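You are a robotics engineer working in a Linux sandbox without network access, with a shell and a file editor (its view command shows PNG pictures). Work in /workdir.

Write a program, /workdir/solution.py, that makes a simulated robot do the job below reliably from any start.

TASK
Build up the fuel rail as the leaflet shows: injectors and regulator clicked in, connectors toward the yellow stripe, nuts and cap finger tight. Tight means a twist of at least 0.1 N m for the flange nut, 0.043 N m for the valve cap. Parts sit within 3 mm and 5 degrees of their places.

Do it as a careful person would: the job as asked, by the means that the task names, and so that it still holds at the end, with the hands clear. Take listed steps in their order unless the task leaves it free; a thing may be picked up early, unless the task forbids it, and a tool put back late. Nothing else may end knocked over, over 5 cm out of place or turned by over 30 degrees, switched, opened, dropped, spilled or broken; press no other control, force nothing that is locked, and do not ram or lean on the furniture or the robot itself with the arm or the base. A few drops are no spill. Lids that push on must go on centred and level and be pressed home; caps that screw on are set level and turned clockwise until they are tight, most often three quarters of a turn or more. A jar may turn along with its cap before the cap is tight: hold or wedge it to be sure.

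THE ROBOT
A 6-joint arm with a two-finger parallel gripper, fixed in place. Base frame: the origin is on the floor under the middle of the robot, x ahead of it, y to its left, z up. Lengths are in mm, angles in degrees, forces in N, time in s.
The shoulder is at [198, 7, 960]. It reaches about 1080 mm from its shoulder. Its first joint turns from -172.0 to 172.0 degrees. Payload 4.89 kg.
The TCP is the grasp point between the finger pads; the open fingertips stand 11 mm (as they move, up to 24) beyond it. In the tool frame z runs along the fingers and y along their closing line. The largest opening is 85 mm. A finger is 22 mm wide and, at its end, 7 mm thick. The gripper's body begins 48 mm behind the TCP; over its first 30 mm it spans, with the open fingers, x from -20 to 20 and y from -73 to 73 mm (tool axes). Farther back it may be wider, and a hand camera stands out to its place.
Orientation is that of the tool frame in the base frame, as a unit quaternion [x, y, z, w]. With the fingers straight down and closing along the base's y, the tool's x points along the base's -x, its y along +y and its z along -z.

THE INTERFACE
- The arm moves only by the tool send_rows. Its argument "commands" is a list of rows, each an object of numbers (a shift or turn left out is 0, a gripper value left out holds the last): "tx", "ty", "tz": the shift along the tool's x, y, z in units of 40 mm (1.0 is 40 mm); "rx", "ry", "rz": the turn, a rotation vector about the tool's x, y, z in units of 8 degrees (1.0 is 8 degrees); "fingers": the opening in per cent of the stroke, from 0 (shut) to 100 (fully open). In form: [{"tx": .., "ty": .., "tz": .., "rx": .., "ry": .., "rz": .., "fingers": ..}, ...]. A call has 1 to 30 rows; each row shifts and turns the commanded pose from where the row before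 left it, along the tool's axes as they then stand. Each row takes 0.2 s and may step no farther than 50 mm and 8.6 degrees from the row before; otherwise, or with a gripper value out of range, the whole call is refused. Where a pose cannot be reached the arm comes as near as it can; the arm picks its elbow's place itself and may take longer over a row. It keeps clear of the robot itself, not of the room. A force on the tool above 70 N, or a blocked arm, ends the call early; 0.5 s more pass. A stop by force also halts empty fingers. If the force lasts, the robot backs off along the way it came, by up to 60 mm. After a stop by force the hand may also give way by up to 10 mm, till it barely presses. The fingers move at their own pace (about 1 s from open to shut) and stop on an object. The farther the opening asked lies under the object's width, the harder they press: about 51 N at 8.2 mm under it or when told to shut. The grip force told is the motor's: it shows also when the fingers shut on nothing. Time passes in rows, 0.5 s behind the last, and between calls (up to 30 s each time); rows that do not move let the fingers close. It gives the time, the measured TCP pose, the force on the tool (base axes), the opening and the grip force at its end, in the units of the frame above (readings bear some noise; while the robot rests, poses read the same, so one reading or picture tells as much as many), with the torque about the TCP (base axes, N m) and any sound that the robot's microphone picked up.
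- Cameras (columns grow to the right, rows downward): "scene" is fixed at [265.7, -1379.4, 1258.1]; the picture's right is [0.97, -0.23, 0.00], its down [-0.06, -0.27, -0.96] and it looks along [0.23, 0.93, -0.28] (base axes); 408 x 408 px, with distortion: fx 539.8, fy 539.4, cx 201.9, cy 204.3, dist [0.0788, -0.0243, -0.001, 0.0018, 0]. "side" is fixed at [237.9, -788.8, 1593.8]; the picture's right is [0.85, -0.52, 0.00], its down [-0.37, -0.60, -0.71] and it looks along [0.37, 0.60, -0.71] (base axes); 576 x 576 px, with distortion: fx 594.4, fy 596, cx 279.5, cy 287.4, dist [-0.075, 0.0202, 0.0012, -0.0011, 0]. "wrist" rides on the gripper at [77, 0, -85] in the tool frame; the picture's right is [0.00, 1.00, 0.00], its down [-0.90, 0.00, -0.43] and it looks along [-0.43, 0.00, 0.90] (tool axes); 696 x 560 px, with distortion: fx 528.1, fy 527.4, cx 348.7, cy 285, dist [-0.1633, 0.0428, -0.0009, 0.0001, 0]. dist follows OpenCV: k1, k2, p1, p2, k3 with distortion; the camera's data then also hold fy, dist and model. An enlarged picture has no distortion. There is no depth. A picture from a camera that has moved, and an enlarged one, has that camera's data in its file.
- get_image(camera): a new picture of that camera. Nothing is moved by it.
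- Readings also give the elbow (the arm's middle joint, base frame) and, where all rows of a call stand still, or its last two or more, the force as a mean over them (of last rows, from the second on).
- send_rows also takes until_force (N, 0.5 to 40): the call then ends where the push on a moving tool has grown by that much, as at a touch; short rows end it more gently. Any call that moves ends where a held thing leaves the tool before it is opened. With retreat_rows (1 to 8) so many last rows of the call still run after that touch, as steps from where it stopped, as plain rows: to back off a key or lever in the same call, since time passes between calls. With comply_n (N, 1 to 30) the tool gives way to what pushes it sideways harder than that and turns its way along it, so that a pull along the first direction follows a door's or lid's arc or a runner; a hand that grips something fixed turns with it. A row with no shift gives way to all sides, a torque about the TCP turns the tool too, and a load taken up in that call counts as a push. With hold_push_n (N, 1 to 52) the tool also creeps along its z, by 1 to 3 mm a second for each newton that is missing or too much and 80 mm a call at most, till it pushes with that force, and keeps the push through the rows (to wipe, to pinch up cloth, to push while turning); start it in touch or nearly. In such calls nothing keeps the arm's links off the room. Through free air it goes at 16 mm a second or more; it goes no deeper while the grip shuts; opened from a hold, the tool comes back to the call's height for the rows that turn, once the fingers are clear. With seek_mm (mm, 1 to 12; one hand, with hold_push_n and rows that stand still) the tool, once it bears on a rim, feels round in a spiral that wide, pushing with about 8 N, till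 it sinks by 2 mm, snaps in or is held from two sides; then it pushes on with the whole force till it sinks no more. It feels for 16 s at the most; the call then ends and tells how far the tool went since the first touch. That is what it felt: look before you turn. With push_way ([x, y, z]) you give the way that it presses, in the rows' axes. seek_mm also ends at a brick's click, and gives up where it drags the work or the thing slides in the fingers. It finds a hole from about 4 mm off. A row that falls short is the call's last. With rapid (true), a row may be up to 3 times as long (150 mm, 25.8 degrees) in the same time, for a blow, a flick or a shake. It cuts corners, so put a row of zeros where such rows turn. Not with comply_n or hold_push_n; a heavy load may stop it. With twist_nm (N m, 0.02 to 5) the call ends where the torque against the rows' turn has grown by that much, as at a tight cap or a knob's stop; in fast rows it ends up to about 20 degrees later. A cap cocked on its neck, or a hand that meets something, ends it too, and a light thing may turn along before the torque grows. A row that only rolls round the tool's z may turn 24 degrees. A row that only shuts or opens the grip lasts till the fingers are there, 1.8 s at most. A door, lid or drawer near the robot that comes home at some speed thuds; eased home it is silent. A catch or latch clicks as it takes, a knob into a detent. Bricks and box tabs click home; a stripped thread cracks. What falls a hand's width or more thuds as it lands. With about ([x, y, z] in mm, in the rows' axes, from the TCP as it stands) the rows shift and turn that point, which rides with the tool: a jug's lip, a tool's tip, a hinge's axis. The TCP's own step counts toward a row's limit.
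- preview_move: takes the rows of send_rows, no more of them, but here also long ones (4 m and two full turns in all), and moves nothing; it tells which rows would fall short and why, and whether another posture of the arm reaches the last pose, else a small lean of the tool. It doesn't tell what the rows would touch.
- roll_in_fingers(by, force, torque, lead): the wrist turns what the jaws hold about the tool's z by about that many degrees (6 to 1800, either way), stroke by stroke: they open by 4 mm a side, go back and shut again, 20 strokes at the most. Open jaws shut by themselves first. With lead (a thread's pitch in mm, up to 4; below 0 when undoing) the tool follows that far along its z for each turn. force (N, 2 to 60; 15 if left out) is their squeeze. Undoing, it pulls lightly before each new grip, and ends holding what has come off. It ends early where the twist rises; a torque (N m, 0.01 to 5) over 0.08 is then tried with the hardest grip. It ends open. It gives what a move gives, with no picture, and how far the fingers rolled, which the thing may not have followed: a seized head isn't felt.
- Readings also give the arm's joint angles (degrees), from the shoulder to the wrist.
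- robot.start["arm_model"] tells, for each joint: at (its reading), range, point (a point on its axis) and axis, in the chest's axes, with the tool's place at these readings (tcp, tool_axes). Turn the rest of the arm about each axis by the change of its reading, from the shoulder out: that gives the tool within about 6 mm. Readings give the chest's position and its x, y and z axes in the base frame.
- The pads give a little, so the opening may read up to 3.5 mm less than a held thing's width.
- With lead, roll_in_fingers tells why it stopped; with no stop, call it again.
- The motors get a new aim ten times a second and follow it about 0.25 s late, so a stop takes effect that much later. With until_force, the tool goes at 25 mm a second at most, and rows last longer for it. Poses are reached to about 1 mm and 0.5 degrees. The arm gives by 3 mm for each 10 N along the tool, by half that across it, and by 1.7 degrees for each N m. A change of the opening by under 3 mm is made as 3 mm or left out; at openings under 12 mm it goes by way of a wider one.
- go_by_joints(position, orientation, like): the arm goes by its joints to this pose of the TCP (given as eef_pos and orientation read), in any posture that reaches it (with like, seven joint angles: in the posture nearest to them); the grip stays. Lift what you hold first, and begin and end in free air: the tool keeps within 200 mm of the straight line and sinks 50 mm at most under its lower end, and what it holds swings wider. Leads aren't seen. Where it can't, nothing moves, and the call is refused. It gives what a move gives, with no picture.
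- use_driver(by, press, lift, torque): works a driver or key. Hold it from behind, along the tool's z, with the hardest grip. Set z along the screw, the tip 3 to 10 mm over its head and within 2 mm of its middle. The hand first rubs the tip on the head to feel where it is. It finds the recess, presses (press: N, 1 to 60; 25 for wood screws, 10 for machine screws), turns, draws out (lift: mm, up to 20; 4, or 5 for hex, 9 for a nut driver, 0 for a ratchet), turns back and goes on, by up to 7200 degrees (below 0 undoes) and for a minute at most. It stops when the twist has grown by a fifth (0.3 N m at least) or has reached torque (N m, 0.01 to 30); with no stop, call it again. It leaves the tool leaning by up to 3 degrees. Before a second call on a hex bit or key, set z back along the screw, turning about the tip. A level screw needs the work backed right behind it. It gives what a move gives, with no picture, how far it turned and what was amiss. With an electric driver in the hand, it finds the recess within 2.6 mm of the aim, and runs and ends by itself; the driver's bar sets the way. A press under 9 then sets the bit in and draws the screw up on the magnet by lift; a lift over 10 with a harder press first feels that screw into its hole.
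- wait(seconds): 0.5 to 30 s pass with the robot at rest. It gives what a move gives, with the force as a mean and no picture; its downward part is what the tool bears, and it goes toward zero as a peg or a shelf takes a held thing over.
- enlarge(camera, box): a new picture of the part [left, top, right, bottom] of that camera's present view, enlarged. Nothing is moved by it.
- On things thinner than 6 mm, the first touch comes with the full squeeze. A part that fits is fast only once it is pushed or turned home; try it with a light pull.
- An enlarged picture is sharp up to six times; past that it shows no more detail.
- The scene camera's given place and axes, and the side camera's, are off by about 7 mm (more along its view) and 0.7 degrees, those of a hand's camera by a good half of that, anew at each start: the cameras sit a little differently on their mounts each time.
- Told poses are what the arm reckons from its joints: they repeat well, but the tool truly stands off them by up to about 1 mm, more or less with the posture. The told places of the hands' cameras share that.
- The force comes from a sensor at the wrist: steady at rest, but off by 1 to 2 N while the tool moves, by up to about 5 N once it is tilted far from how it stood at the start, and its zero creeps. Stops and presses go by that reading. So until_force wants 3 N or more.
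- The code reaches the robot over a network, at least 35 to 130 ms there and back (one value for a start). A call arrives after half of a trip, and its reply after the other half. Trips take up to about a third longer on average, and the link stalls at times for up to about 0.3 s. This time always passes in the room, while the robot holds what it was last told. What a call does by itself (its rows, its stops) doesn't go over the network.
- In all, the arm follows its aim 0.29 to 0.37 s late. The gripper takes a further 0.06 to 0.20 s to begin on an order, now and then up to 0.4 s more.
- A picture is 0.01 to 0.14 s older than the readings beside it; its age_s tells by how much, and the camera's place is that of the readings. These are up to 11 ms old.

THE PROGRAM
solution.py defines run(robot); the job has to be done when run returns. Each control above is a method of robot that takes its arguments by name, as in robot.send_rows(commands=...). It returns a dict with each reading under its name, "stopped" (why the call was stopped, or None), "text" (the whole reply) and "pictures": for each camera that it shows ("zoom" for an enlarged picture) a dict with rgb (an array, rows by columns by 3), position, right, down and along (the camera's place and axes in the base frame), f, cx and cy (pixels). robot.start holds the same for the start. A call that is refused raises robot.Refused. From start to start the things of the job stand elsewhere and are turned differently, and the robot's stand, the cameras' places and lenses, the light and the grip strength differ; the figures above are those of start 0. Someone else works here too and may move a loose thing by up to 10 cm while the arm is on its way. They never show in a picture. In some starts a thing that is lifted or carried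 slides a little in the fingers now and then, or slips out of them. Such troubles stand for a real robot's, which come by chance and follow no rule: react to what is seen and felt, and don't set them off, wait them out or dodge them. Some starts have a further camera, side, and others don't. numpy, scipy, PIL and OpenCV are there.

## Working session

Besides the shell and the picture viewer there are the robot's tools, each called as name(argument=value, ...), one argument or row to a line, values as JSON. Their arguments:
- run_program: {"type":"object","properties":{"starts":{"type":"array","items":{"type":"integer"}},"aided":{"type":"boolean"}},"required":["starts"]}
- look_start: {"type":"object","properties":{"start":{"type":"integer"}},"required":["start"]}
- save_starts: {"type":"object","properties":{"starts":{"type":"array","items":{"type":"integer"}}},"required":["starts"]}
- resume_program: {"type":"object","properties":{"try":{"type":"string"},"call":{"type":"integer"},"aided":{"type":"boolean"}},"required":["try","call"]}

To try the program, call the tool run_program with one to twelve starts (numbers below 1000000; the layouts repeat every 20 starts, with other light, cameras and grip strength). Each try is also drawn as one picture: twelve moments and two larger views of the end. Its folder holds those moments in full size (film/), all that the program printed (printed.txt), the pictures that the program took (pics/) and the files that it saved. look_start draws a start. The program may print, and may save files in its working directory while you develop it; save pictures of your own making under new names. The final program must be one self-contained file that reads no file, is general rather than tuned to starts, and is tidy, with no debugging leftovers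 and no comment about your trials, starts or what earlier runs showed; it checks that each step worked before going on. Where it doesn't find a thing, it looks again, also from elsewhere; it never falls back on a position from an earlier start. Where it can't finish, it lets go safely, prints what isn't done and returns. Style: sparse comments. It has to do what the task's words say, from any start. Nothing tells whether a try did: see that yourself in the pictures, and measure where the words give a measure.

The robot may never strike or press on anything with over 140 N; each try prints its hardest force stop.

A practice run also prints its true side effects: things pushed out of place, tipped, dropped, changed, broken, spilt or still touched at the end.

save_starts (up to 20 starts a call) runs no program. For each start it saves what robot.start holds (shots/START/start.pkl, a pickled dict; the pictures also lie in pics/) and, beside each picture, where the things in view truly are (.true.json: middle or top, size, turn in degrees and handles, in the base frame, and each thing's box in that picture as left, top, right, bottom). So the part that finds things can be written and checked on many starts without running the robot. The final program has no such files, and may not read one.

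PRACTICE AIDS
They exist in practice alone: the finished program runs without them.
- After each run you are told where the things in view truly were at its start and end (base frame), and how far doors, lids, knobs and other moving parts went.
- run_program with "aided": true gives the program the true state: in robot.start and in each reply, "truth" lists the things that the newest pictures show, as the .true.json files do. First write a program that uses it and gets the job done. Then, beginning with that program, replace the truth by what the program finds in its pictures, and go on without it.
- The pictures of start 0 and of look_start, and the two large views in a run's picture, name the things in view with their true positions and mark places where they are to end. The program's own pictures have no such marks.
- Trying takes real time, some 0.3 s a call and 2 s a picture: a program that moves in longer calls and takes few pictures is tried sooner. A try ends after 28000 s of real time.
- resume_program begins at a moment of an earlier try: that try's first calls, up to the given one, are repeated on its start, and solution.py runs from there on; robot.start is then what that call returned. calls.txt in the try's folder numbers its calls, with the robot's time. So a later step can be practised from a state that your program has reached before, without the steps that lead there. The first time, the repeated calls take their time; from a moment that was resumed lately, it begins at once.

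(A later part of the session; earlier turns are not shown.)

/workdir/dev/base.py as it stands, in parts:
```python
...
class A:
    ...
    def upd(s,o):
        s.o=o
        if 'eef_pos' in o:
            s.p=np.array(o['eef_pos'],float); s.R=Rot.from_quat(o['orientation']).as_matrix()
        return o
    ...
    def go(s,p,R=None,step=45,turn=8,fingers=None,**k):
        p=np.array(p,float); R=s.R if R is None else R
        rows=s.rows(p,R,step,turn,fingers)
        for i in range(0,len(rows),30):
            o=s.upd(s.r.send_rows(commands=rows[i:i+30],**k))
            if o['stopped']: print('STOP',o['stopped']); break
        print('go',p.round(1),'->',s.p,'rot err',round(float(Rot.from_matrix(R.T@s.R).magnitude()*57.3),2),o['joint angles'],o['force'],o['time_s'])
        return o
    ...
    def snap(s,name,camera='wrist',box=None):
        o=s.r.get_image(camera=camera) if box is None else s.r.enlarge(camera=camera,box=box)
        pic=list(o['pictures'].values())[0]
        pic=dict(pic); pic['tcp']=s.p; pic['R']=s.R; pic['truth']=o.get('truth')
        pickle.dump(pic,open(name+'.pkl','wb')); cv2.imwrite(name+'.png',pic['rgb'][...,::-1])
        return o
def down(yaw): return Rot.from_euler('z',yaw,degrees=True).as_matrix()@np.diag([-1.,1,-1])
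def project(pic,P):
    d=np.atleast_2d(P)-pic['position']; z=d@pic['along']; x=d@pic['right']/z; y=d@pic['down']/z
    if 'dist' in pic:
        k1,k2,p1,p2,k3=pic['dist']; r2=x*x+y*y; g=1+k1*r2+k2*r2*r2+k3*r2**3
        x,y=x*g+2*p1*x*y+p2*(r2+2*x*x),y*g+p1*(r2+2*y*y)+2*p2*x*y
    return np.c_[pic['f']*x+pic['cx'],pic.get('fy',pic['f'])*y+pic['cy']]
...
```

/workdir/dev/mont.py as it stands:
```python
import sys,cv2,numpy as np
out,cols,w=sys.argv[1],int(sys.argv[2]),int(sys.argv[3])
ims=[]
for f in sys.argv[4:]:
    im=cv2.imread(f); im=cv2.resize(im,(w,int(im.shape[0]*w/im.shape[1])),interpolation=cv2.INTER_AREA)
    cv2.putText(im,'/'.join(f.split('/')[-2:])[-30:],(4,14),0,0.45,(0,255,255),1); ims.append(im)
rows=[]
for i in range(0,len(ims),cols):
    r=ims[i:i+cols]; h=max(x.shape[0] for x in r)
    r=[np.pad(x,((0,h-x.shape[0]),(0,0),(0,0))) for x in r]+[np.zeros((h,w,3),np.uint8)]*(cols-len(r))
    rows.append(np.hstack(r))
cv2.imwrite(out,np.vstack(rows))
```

View /tmp/a.png

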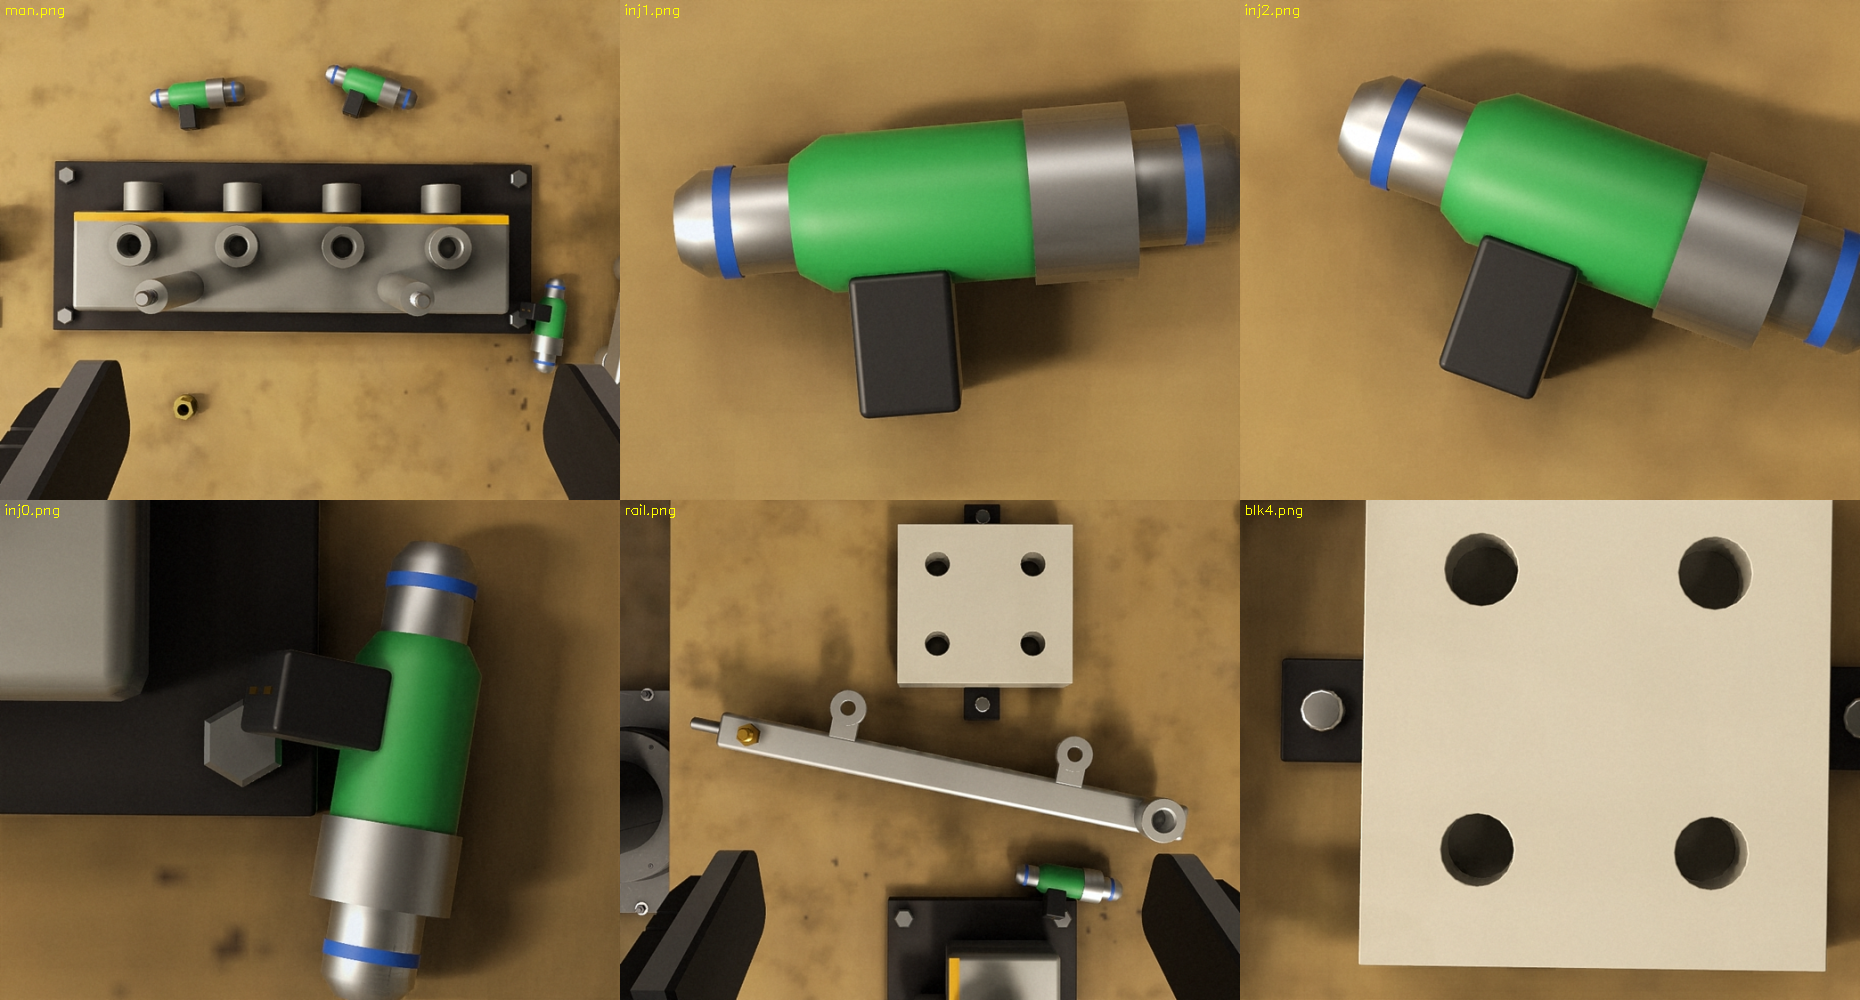

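View /tmp/b.png

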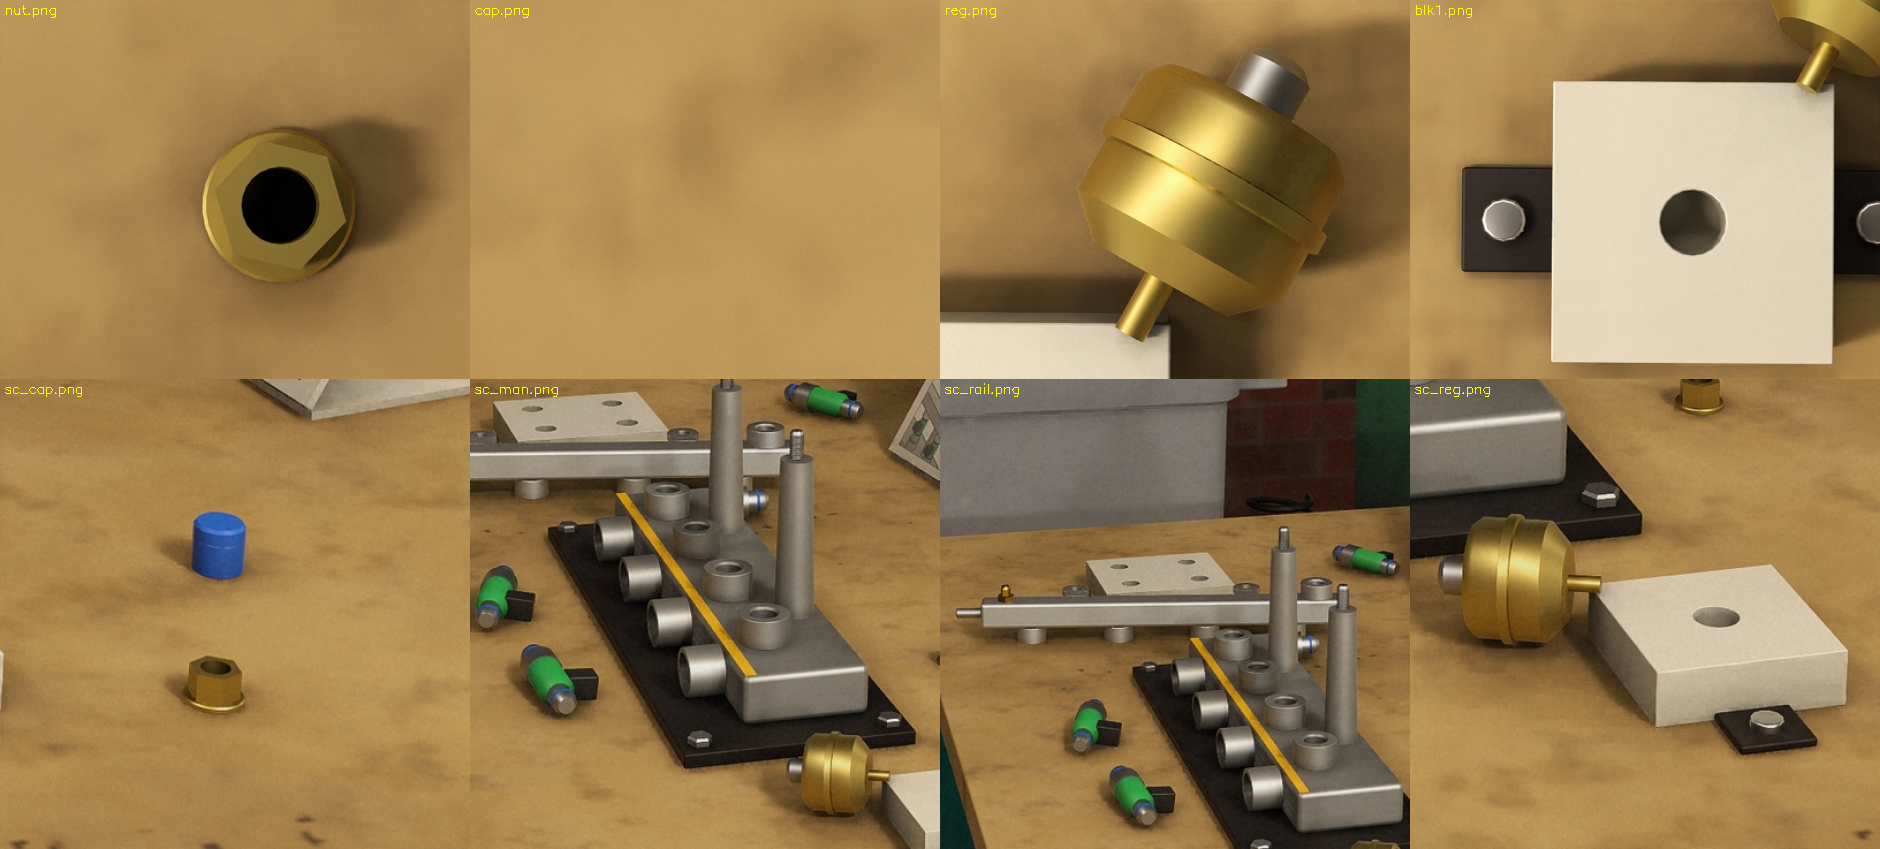

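```bash
cd /workdir; cat dev/base.py > solution.py; cat >> solution.py <<'EOF'
def run(robot):
    a=A(robot)
    def still(n=1,f=None):
        o=a.upd(robot.send_rows(commands=[dict(tx=0) if f is None else dict(fingers=f)]*n)); print('  still',a.p,o['orientation'],o['finger_gap'],o['time_s'],o['force']); return o
    a.go([500,-150,1100],down(0)); still(); still(); still(3)
    a.go([400,-650,1100],down(-13)); still(); still(); o=a.upd(robot.wait(seconds=1)); print(a.p)
    for d in [0.2,0.2,0.2,0.5,0.5,1,1,-0.3,-0.3,-0.3]:
        o=a.upd(robot.send_rows(commands=[dict(tx=d/40)])); print(d,a.p,o['time_s'])
    sc=robot.start['pictures']['scene']
    def side(name,c,z):
        u=project(sc,c)[0]; h=204/z
        a.snap(name,'scene',[int(u[0]-h),int(u[1]-h),int(u[0]+h),int(u[1]+h)])
    a.go([400,-650,1050],down(-10))
    side('g_x',a.p+[0,0,90],1.6)
    a.go([400,-650,1050],down(-100))
    side('g_yall',a.p+[0,0,90],1.6)
    for f in [100,75,50,35,20,0]:
        still(1,f); still(1)
        side(f'g_y{f}',a.p+[0,0,45],3)
        a.snap(f'w{f}')
    a.go([400,-650,1050],down(-10))
    side('g_x0',a.p+[0,0,45],3)
EOF
```

```text
(no output)
```

run_program(
  starts=[0],
  aided=true,
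)

```text
start 0: the program ran to its end; ended at 42 s after 48 calls; force stops 0; side effects: none; picture: runs/005_start0/film.png
truly, at the start (base frame, mm): fuel rail middle [582.0, 102.0, 763.0], turned -11.0 degrees; green injector middle [664.0, 11.0, 753.0], turned 86.0 degrees; green injector middle [506.0, -239.0, 749.0], turned -16.0 degrees; green injector middle [812.0, 228.0, 749.0], turned 16.0 degrees; green injector middle [499.0, -116.0, 749.0], turned -40.0 degrees; flange nut middle [729.0, -248.0, 745.0], turned 107.0 degrees; flange nut middle [752.0, -479.0, 745.0], turned 52.0 degrees; pressure regulator middle [610.0, -404.0, 759.0], turned 149.0 degrees; valve cap middle [792.0, -400.0, 748.0], turned -31.0 degrees
truly, at the end (base frame, mm): fuel rail middle [582.0, 102.0, 763.0], turned -11.0 degrees; green injector middle [664.0, 11.0, 753.0], turned 86.0 degrees; green injector middle [506.0, -239.0, 749.0], turned -16.0 degrees; green injector middle [812.0, 228.0, 749.0], turned 16.0 degrees; green injector middle [499.0, -116.0, 749.0], turned -40.0 degrees; flange nut middle [729.0, -248.0, 745.0], turned 107.0 degrees; flange nut middle [752.0, -479.0, 745.0], turned 52.0 degrees; pressure regulator middle [610.0, -404.0, 759.0], turned 149.0 degrees; valve cap middle [792.0, -400.0, 748.0], turned -31.0 degrees
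go [ 500. -150. 1100.] -> [ 500.1 -150.  1099.7] rot err 0.0 [-35.6, -6.1, 0.0, 102.1, 96.1, 90.0, -35.5] [-0.2, -0.2, 0.1] 3.7
  still [ 500.1 -150.1 1099.6] [0.0, 1.0, 0.0, 0.0] 85.2 5.3 [-0.2, -0.3, 0.1]
  still [ 500.1 -150.1 1099.6] [0.0, 1.0, 0.0, 0.0] 85.2 6.2 [-0.3, -0.2, 0.2]
  still [ 500.1 -150.1 1099.6] [0.0, 1.0, 0.0, 0.0] 85.2 7.4 [-0.2, -0.2, 0.0]
go [ 400. -650. 1100.] -> [ 399.8 -650.  1100.6] rot err 0.45 [-72.9, 32.9, 0.0, 53.2, 85.9, 90.0, -60.3] [-0.4, 0.3, -0.1] 10.5
  still [ 399.8 -649.6 1100.1] [0.114, 0.993, 0.001, -0.001] 85.2 11.3 [-0.1, 0.0, -0.1]
  still [ 399.8 -649.6 1100.1] [0.114, 0.993, 0.001, -0.001] 85.2 12.2 [0.1, -0.1, -0.2]
[ 399.8 -649.6 1100.1]
0.2 [ 399.8 -649.6 1100.1] 14.6
0.2 [ 399.8 -649.6 1100.1] 15.4
0.2 [ 399.8 -649.6 1100.1] 16.2
0.5 [ 398.9 -649.  1100.1] 17.1
0.5 [ 398.8 -649.  1100.1] 17.9
1 [ 398.  -649.  1100.2] 18.8
1 [ 396.8 -648.8 1100. ] 19.6
-0.3 [ 396.9 -648.8 1100. ] 20.4
-0.3 [ 396.9 -648.8 1100. ] 21.3
-0.3 [ 398.  -648.9 1100.2] 22.1
go [ 400. -650. 1050.] -> [ 399.8 -650.  1050. ] rot err 0.43 [-73.0, 32.5, 0.0, 61.5, 94.4, 89.9, -63.0] [-0.2, 0.3, 0.3] 23.2
go [ 400. -650. 1050.] -> [ 399.6 -650.  1050.1] rot err 0.12 [-72.9, 32.9, 0.0, 60.7, 93.5, 90.1, 27.0] [-0.2, 0.3, -0.1] 26.3
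  still [ 399.5 -650.  1050.1] [0.766, 0.643, 0.0, -0.001] 85.2 27.2 [-0.3, 0.2, 0.0]
  still [ 399.5 -650.  1050.1] [0.766, 0.643, 0.0, -0.001] 85.2 28.0 [-0.2, 0.3, 0.0]
  still [ 399.5 -650.  1050.1] [0.766, 0.643, 0.0, -0.001] 64.3 29.4 [-0.2, 0.3, 0.0]
  still [ 399.5 -650.  1050.1] [0.766, 0.643, 0.0, -0.001] 64.3 30.3 [-0.2, 0.3, -0.1]
  still [ 399.5 -650.  1050.1] [0.766, 0.643, 0.0, -0.001] 42.5 31.7 [0.0, 0.4, -0.1]
  still [ 399.5 -650.  1050.1] [0.766, 0.643, 0.0, -0.001] 42.5 32.5 [-0.3, 0.3, -0.1]
  still [ 399.5 -650.  1050.1] [0.766, 0.643, 0.0, -0.001] 30.5 33.7 [-0.1, 0.1, 0.0]
  still [ 399.5 -650.  1050.1] [0.766, 0.643, 0.0, -0.001] 30.5 34.5 [-0.2, 0.5, -0.1]
  still [ 399.5 -650.  1050.1] [0.766, 0.643, 0.0, -0.001] 17.3 35.9 [-0.2, 0.4, -0.2]
  still [ 399.5 -650.  1050.1] [0.766, 0.643, 0.0, -0.001] 17.3 36.8 [-0.2, 0.2, -0.1]
  still [ 399.5 -650.  1050.1] [0.766, 0.643, 0.0, -0.001] 0.0 38.1 [-0.2, 0.3, 0.0]
  still [ 399.5 -650.  1050.1] [0.766, 0.643, 0.0, -0.001] 0.0 39.0 [-0.4, 0.2, 0.1]
go [ 400. -650. 1050.] -> [ 399.4 -650.  1050. ] rot err 0.35 [-72.9, 32.8, 0.0, 61.0, 93.8, 90.2, -63.1] [-0.1, 0.3, 0.1] 42.2
```

```bash
cd /workdir/runs/005_start0; cat printed.txt; python3 ../../dev/mont.py /tmp/a.png 4 470 g_x.png g_yall.png g_y100.png g_y50.png g_y20.png g_x0.png w50.png w0.png
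```

```text
go [ 500. -150. 1100.] -> [ 500.1 -150.  1099.7] rot err 0.0 [-35.6, -6.1, 0.0, 102.1, 96.1, 90.0, -35.5] [-0.2, -0.2, 0.1] 3.7
  still [ 500.1 -150.1 1099.6] [0.0, 1.0, 0.0, 0.0] 85.2 5.3 [-0.2, -0.3, 0.1]
  still [ 500.1 -150.1 1099.6] [0.0, 1.0, 0.0, 0.0] 85.2 6.2 [-0.3, -0.2, 0.2]
  still [ 500.1 -150.1 1099.6] [0.0, 1.0, 0.0, 0.0] 85.2 7.4 [-0.2, -0.2, 0.0]
go [ 400. -650. 1100.] -> [ 399.8 -650.  1100.6] rot err 0.45 [-72.9, 32.9, 0.0, 53.2, 85.9, 90.0, -60.3] [-0.4, 0.3, -0.1] 10.5
  still [ 399.8 -649.6 1100.1] [0.114, 0.993, 0.001, -0.001] 85.2 11.3 [-0.1, 0.0, -0.1]
  still [ 399.8 -649.6 1100.1] [0.114, 0.993, 0.001, -0.001] 85.2 12.2 [0.1, -0.1, -0.2]
[ 399.8 -649.6 1100.1]
0.2 [ 399.8 -649.6 1100.1] 14.6
0.2 [ 399.8 -649.6 1100.1] 15.4
0.2 [ 399.8 -649.6 1100.1] 16.2
0.5 [ 398.9 -649.  1100.1] 17.1
0.5 [ 398.8 -649.  1100.1] 17.9
1 [ 398.  -649.  1100.2] 18.8
1 [ 396.8 -648.8 1100. ] 19.6
-0.3 [ 396.9 -648.8 1100. ] 20.4
-0.3 [ 396.9 -648.8 1100. ] 21.3
-0.3 [ 398.  -648.9 1100.2] 22.1
go [ 400. -650. 1050.] -> [ 399.8 -650.  1050. ] rot err 0.43 [-73.0, 32.5, 0.0, 61.5, 94.4, 89.9, -63.0] [-0.2, 0.3, 0.3] 23.2
go [ 400. -650. 1050.] -> [ 399.6 -650.  1050.1] rot err 0.12 [-72.9, 32.9, 0.0, 60.7, 93.5, 90.1, 27.0] [-0.2, 0.3, -0.1] 26.3
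  still [ 399.5 -650.  1050.1] [0.766, 0.643, 0.0, -0.001] 85.2 27.2 [-0.3, 0.2, 0.0]
  still [ 399.5 -650.  1050.1] [0.766, 0.643, 0.0, -0.001] 85.2 28.0 [-0.2, 0.3, 0.0]
  still [ 399.5 -650.  1050.1] [0.766, 0.643, 0.0, -0.001] 64.3 29.4 [-0.2, 0.3, 0.0]
  still [ 399.5 -650.  1050.1] [0.766, 0.643, 0.0, -0.001] 64.3 30.3 [-0.2, 0.3, -0.1]
  still [ 399.5 -650.  1050.1] [0.766, 0.643, 0.0, -0.001] 42.5 31.7 [0.0, 0.4, -0.1]
  still [ 399.5 -650.  1050.1] [0.766, 0.643, 0.0, -0.001] 42.5 32.5 [-0.3, 0.3, -0.1]
  still [ 399.5 -650.  1050.1] [0.766, 0.643, 0.0, -0.001] 30.5 33.7 [-0.1, 0.1, 0.0]
  still [ 399.5 -650.  1050.1] [0.766, 0.643, 0.0, -0.001] 30.5 34.5 [-0.2, 0.5, -0.1]
  still [ 399.5 -650.  1050.1] [0.766, 0.643, 0.0, -0.001] 17.3 35.9 [-0.2, 0.4, -0.2]
  still [ 399.5 -650.  1050.1] [0.766, 0.643, 0.0, -0.001] 17.3 36.8 [-0.2, 0.2, -0.1]
  still [ 399.5 -650.  1050.1] [0.766, 0.643, 0.0, -0.001] 0.0 38.1 [-0.2, 0.3, 0.0]
  still [ 399.5 -650.  1050.1] [0.766, 0.643, 0.0, -0.001] 0.0 39.0 [-0.4, 0.2, 0.1]
go [ 400. -650. 1050.] -> [ 399.4 -650.  1050. ] rot err 0.35 [-72.9, 32.8, 0.0, 61.0, 93.8, 90.2, -63.1] [-0.1, 0.3, 0.1] 42.2
```

View /tmp/a.png

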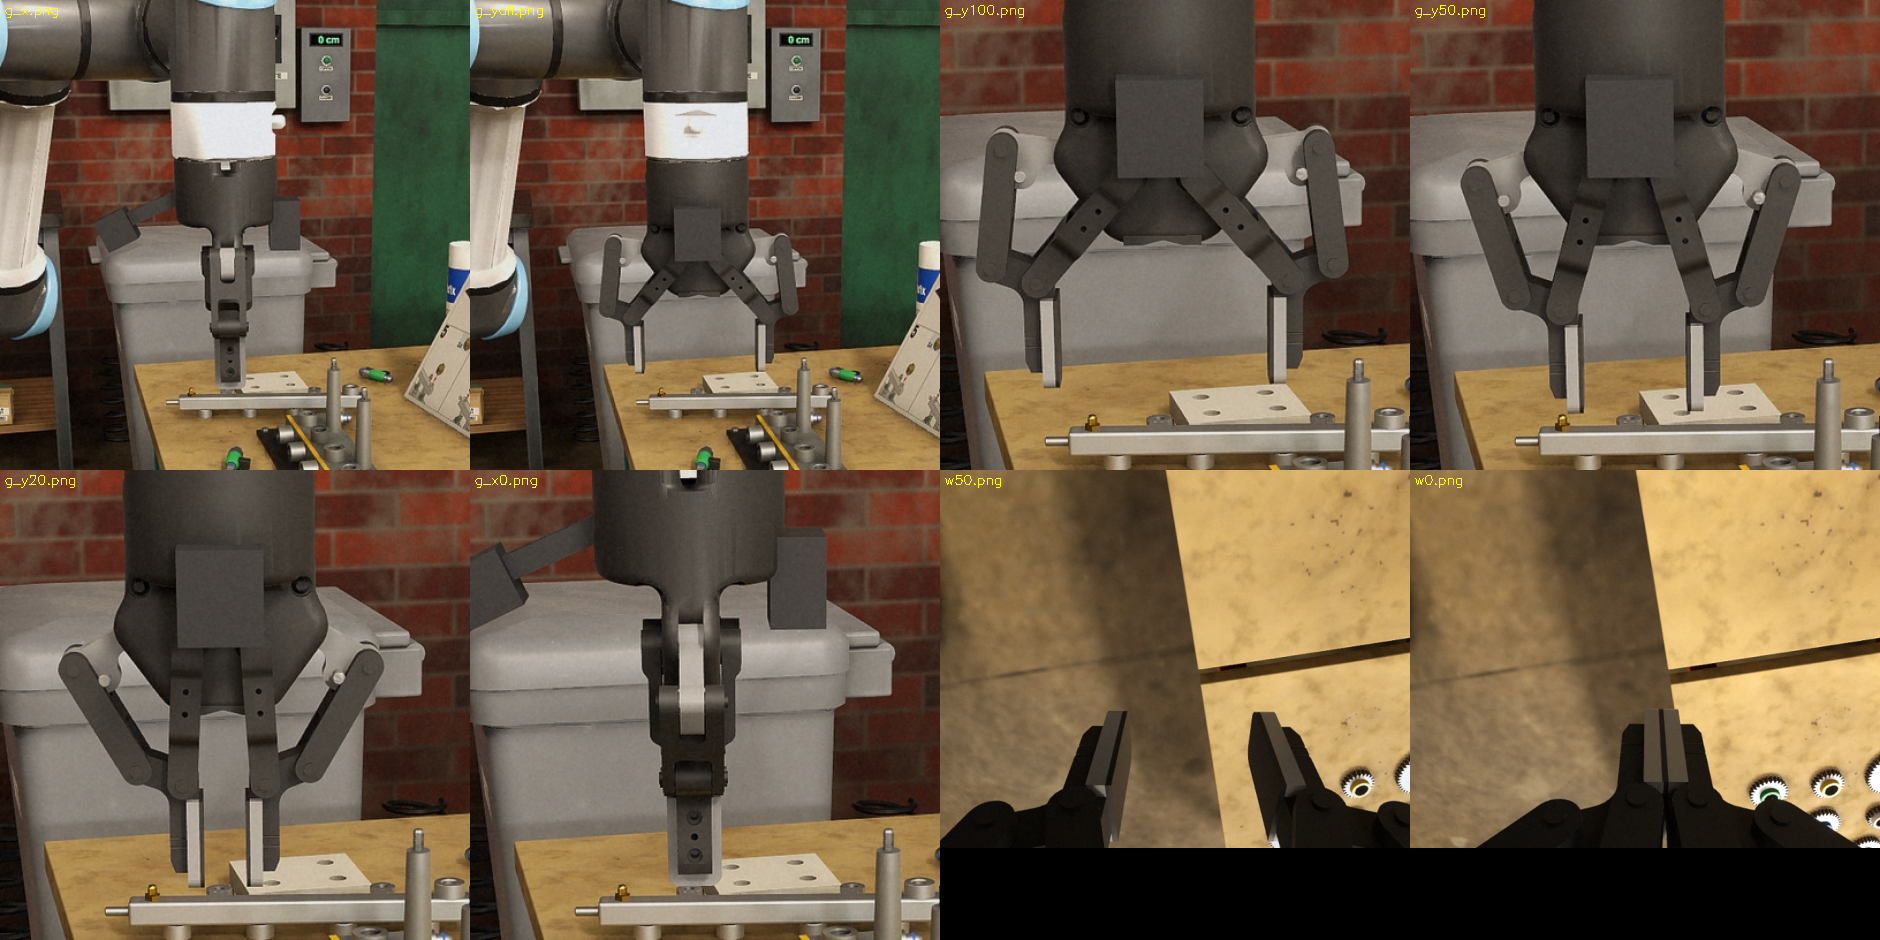

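```bash
mkdir -p /workdir/src && cd /workdir
cat > src/a_geom.py <<'EOF'
"""Builds up the fuel rail: injectors, rail, flange nuts, regulator, valve cap.

Parts are found by colour in the hand camera's pictures and measured by fitting solid models
to their edges. Parts that lie on their side are stood up in the white blocks and taken anew
from above. Lengths are in mm, angles in degrees, poses are 4 x 4 matrices.
"""
from dataclasses import dataclass
from functools import lru_cache
from itertools import product

import cv2
import numpy as np
from scipy.spatial.transform import Rotation

X, Y, Z = np.eye(3)


class Trouble(Exception):
    """A step did not work out."""


# ---------------------------------------------------------------- geometry

def norm(v):
    return float(np.linalg.norm(v))


def unit(v):
    v = np.asarray(v, float)
    return v / np.maximum(np.linalg.norm(v, axis=-1, keepdims=True), 1e-9)


def frame(axes=np.eye(3), origin=(0, 0, 0)):
    pose = np.eye(4)
    pose[:3, :3], pose[:3, 3] = axes, origin
    return pose


def shift(v):
    return frame(origin=v)


def spin(axis, angle):
    return frame(Rotation.from_rotvec(unit(axis) * angle, degrees=True).as_matrix())


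def nudge(step):
    return frame(Rotation.from_rotvec(step[3:6], degrees=True).as_matrix(), step[:3])


def inverse(pose):
    return frame(pose[:3, :3].T, -pose[:3, :3].T @ pose[:3, 3])


def carry(pose, points):
    return np.asarray(points, float) @ pose[:3, :3].T + pose[:3, 3]


def pointing(z, x=None, origin=(0, 0, 0)):
    """The frame with this z axis whose x axis is nearest to x."""
    z = unit(z)
    if x is None or norm(np.cross(z, x)) < 1e-6:
        x = X if abs(z[0]) < 0.9 else Y
    y = unit(np.cross(z, x))
    return frame(np.column_stack([np.cross(y, z), y, z]), origin)


def turn_of(pose):
    return Rotation.from_matrix(pose[:3, :3]).as_rotvec(degrees=True)


def difference(a, b):
    """Shift and turn from pose a to pose b, in the axes of a."""
    step = inverse(a) @ b
    return np.r_[step[:3, 3], turn_of(step)]


def angle_between(a, b):
    return float(np.degrees(np.arccos(np.clip(unit(a) @ unit(b), -1, 1))))


def heading(angle):
    a = np.radians(angle)
    return np.stack([np.cos(a), np.sin(a), np.zeros_like(a)], -1)


def bearing(v):
    return float(np.degrees(np.arctan2(v[1], v[0])))


def wrap(angle, period=360.0):
    return (angle + period / 2) % period - period / 2


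def straight(a, b, step=10.0, turn=4.0):
    """Poses on the straight way from a to b, without a."""
    d = difference(a, b)
    n = int(max(1, np.ceil(norm(d[:3]) / step), np.ceil(norm(d[3:]) / turn)))
    return [a @ nudge(d * i / n) for i in range(1, n + 1)]


EOF
cat > src/d_kin.py <<'EOF'
# ---------------------------------------------------------------- the arm

class Kinematics:
    """The six joints, in the posture with the elbow up and the wrist bent down."""

    def __init__(self, start):
        model = start['arm_model']
        point, axis = np.array(model['point']), np.array(model['axis'])
        self.limits = np.delete(np.array(model['range']), 2, axis=0)
        self.base = np.array(start['chest position']) + point[0]
        flat = point - np.outer(point @ axis[1], axis[1])
        self.upper, self.fore = norm(flat[3] - flat[2]), norm(flat[4] - flat[3])
        self.hand = float((model['tcp'] - point[5]) @ axis[6])
        self.wrist = float((model['tcp'] - point[4]) @ axis[5])
        self.aside = float((model['tcp'] - point[0] - self.hand * axis[6]) @ axis[1])

    def chain(self, joints):
        """The tool's pose, the elbow, the wrist's first joint and that joint's axis."""
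        pan, lift, bend, nod, swing, roll = np.radians(joints)
        out, side = heading(joints[0]), heading(joints[0] + 90)
        elbow = self.base + self.upper * (np.sin(lift) * out + np.cos(lift) * Z)
        wrist = elbow + self.fore * (np.sin(lift + bend) * out + np.cos(lift + bend) * Z)
        pitch = lift + bend - nod
        link = np.cos(pitch) * out - np.sin(pitch) * Z
        z = -(np.sin(pitch) * out + np.cos(pitch) * Z) * np.sin(swing) - side * np.cos(swing)
        x = -link * np.cos(roll) - np.cross(z, link) * np.sin(roll)
        origin = wrist + self.aside * side + self.wrist * link + self.hand * z
        return frame(np.column_stack([x, np.cross(z, x), z]), origin), elbow, wrist, side

    def pose(self, joints):
        return self.chain(joints)[0]

    def solve(self, pose, spare=4.0):
        """The joint angles for a pose, or None where it is out of easy reach."""
        x, z = pose[:3, 0], pose[:3, 2]
        centre = pose[:3, 3] - self.hand * z - self.base
        reach = np.hypot(centre[0], centre[1])
        if reach < 2 * self.aside:
            return None
        pan = bearing(centre) - np.degrees(np.arcsin(self.aside / reach))
        out, side = heading(pan), heading(pan + 90)
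        swing = np.arccos(np.clip(-z @ side, -1, 1))
        pitch = np.arctan2(-z @ out, -z[2])
        link = np.cos(pitch) * out - np.sin(pitch) * Z
        wrist = centre - self.wrist * link
        r, h = wrist @ out, wrist[2]
        cosine = (r * r + h * h - self.upper ** 2 - self.fore ** 2) / (2 * self.upper * self.fore)
        if abs(cosine) > 1 or np.sin(swing) < 0.42:
            return None
        bend = np.arccos(cosine)
        lift = np.arctan2(r, h) - np.arctan2(self.fore * np.sin(bend), self.upper + self.fore * cosine)
        roll = np.arctan2(-x @ np.cross(z, link), -x @ link)
        joints = np.r_[pan, np.degrees([lift, bend, lift + bend - pitch, swing, roll])]
        margin = spare * np.array([1, 1, 4, 1, 1, 1])
        if np.any(joints < self.limits[:, 0] + margin) or np.any(joints > self.limits[:, 1] - margin):
            return None
        return joints

    def links(self, joints):
        """Balls (x, y, z, radius) that hold the forearm and the wrist."""
        pose, elbow, wrist, side = self.chain(joints)
        second = wrist + self.aside * side
        third = pose[:3, 3] - self.hand * pose[:3, 2]
        link = unit(third - second)
        rods = [(elbow, wrist, 52, 10), (wrist - 20 * side, second, 50, 5),
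                (second - 20 * link, third, 50, 4), (third - 20 * pose[:3, 2], third + 40 * pose[:3, 2], 50, 3)]
        return np.vstack([np.c_[np.linspace(a, b, n), np.full(n, r)] for a, b, r, n in rods])


EOF
cat > dev/collect1.py <<'EOF'
import pickle
CAM=frame(np.array([[0,1,0],[-0.9027,0,-0.4303],[-0.4303,0,0.9027]]).T,[77,0,-85])
def run(robot):
    K=Kinematics(robot.start)
    st={'o':robot.start}
    def pose(o): return frame(Rotation.from_quat(o['orientation']).as_matrix(),o['eef_pos'])
    def go(T):
        cur=pose(st['o']); q0=K.solve(cur,0); q1=K.solve(T)
        if q1 is None: print('unreach',T[:3,3]); return False
        n=40
        for n in range(2,200):
            P=[K.pose(q0+(q1-q0)*(i/n)) for i in range(n+1)]; P[0]=cur
            D=np.array([difference(a,b) for a,b in zip(P,P[1:])])
            if np.linalg.norm(D[:,:3],axis=1).max()<45 and np.linalg.norm(D[:,3:],axis=1).max()<8: break
        rows=[dict(zip(['tx','ty','tz','rx','ry','rz'],map(float,d/[40,40,40,8,8,8]))) for d in D]+[{'tx':0}]
        for i in range(0,len(rows),30): st['o']=robot.send_rows(commands=rows[i:i+30])
        e=difference(T,pose(st['o'])); j=np.delete(st['o']['joint angles'],2)
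        if norm(e)>3 or np.abs(j-q1).max()>3: print('err',e.round(1),(j-q1).round(1),st['o']['stopped'])
        return True
    out=[]
    def snap():
        o=robot.get_image(camera='wrist'); p=dict(o['pictures']['wrist']); p['tool']=pose(st['o']); p['truth']=o.get('truth'); out.append(p)
    c=np.mean([t['centre'] for t in robot.start['truth'] if t['name']!='leaflet'],axis=0)
    az=bearing(c)
    def view(eye,t,az):
        return pointing(np.array(t)-eye,heading(az+90),eye)@inverse(CAM)
    e=heading(az)
    if go(view(e*420+Z*1330,e*650+Z*740,az)): snap()
    for da,r in [(-35,620),(0,600),(35,620)]:
        e=heading(az+da)
        if go(view(e*r+Z*1260,e*(r+110)+Z*740,az+da)): snap()
    pickle.dump(out,open('views.pkl','wb'))
EOF
cat src/a_geom.py src/d_kin.py dev/collect1.py > solution.py; python3 -c "
from solution import *
for i in range(0,20,4):
    s=pickle.load(open(f'shots/{i}/start.pkl','rb')); K=Kinematics(s); q=np.delete(s['joint angles'],2); T=K.pose(q)
    print(K.upper,K.fore,K.hand,K.wrist,K.aside,T[:3,3]-s['eef_pos'],K.solve(T)-q)
print(K.pose([-50.8, 29.5, 132.4, 233.8, 35.2, 165.1]),K.pose([-18.8, 6.9, 108.1, 106.4, 66.0, 69.7]))
for i in range(20):
    s=pickle.load(open(f'shots/{i}/start.pkl','rb')); print(i,[(k,(p['position']+p['along']*(740-p['position'][2])/p['along'][2]).round()[:2].tolist()) for k,p in s['pictures'].items() if k!='wrist'])
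"
```

```text
424.97655479177934 391.94234225050224 242.07906 -99.99842999999997 134.02493033076763 [-10.39603848 199.70088158  -0.8090498 ] [ 0.00000000e+00  1.15463195e-14  0.00000000e+00  1.42108547e-14
  0.00000000e+00 -1.42108547e-14]
425.045447706792 391.9633910522469 241.97766000000001 -99.97735 133.9307241097954 [-176.87534549  -93.68486719    0.70687342] [ 0.00000000e+00 -7.10542736e-15  2.84217094e-14  1.42108547e-14
  0.00000000e+00  0.00000000e+00]
425.03746687802885 391.9699716608736 242.05419000000003 -100.05737000000002 134.00457133629183 [-159.30722315  120.99800181    0.62596224] [-7.10542736e-15 -7.43849426e-15  0.00000000e+00  0.00000000e+00
  0.00000000e+00 -1.42108547e-14]
425.0228589226664 391.9649346273714 242.07767 -100.01329 133.95180121281453 [-97.13650857 174.67089327   0.38445218] [ 0.00000000e+00 -1.42108547e-14  1.42108547e-14 -1.42108547e-14
  0.00000000e+00  0.00000000e+00]
425.0483663267248 391.9703304556231 242.10626000000002 -99.96018 133.95817480391258 [-192.70054091   53.32982023    0.27858363] [ 0.00000000e+00 -7.10542736e-15  1.42108547e-14  1.42108547e-14
  0.00000000e+00  1.77635684e-15]
[[ 4.30843564e-01 -8.55590235e-01 -2.86948034e-01  2.83962510e+02]
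 [-2.93752509e-01  1.67689274e-01 -9.41057793e-01 -3.75572824e+02]
 [ 8.53277966e-01  4.89740398e-01 -1.79083934e-01  8.18898236e+02]
 [ 0.00000000e+00  0.00000000e+00  0.00000000e+00  1.00000000e+00]] [[-1.02615569e-01  9.60033181e-01 -2.60396498e-01  3.31196029e+02]
 [ 9.40024665e-01  7.98154965e-03 -3.41013085e-01 -5.47381452e+01]
 [-3.25305509e-01 -2.79772383e-01 -9.03273901e-01  1.01247538e+03]
 [ 0.00000000e+00  0.00000000e+00  0.00000000e+00  1.00000000e+00]]
0 [('scene', [690.0, 378.0]), ('side', [684.0, -61.0])]
1 [('scene', [1184.0, 459.0]), ('side', [695.0, 46.0])]
2 [('scene', [544.0, -73.0]), ('side', [629.0, -79.0])]
3 [('scene', [593.0, -340.0]), ('side', [442.0, -395.0])]
4 [('scene', [852.0, 208.0]), ('side', [740.0, -73.0])]
5 [('scene', [584.0, -6.0]), ('side', [602.0, 54.0])]
6 [('scene', [691.0, -4.0]), ('side', [606.0, -98.0])]
7 [('scene', [778.0, 307.0]), ('side', [735.0, 73.0])]
8 [('scene', [556.0, 47.0]), ('side', [600.0, -103.0])]
9 [('scene', [871.0, 274.0]), ('side', [676.0, -75.0])]
10 [('scene', [614.0, 199.0]), ('side', [665.0, -86.0])]
11 [('scene', [826.0, 324.0]), ('side', [573.0, 78.0])]
12 [('scene', [937.0, -332.0]), ('side', [694.0, -51.0])]
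13 [('scene', [874.0, 285.0]), ('side', [781.0, -201.0])]
14 [('scene', [639.0, -537.0]), ('side', [302.0, -486.0])]
15 [('scene', [565.0, 105.0]), ('side', [607.0, -18.0])]
16 [('scene', [739.0, 64.0]), ('side', [800.0, 209.0])]
17 [('scene', [817.0, -87.0]), ('side', [867.0, -351.0])]
18 [('scene', [624.0, -483.0]), ('side', [612.0, -32.0])]
19 [('scene', [786.0, 86.0]), ('side', [761.0, -107.0])]
```

```bash
cd /workdir; sed -i "s/self.wrist = float((model\['tcp'\] - point\[4\]) @ axis\[5\])/self.wrist = float((point[4] - model['tcp']) @ axis[5])/; s/\* np.sin(swing) - side \* np.cos(swing)/* np.sin(swing) + side * np.cos(swing)/; s/np.clip(-z @ side, -1, 1)/np.clip(z @ side, -1, 1)/" src/d_kin.py
cat src/a_geom.py src/d_kin.py dev/collect1.py > solution.py; python3 -c "
from solution import *
np.set_printoptions(precision=2,suppress=True)
for i in range(0,20,4):
    s=pickle.load(open(f'shots/{i}/start.pkl','rb')); K=Kinematics(s); q=np.delete(s['joint angles'],2); T=K.pose(q)
    print(T[:3,3]-s['eef_pos'],K.solve(T)-q)
for q in [-50.8, 29.5, 132.4, 233.8, 35.2, 165.1],[-18.8, 6.9, 108.1, 106.4, 66.0, 69.7]:
    print(K.pose(q),K.solve(K.pose(q)))
"
```

```text
[-0.28 -0.04 -0.81] [ 0.  0.  0.  0.  0. -0.]
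[-0.49  0.5   0.71] [ 0. -0.  0.  0.  0.  0.]
[-0.12 -0.27  0.63] [-0. -0.  0.  0.  0. -0.]
[-0.16 -0.28  0.38] [ 0. -0.  0. -0.  0.  0.]
[0.04 0.24 0.28] [ 0. -0.  0.  0.  0.  0.]
[[   0.18    0.09    0.98  629.84]
 [   0.02   -1.      0.09 -173.63]
 [   0.98   -0.     -0.18 1008.93]
 [   0.      0.      0.      1.  ]] [-50.8  29.5 132.4 233.8  35.2 165.1]
[[  0.01   1.     0.   581.79]
 [  0.9   -0.01   0.43  68.  ]
 [  0.43  -0.    -0.9  982.58]
 [  0.     0.     0.     1.  ]] [-18.8   6.9 108.1 106.4  66.   69.7]
```

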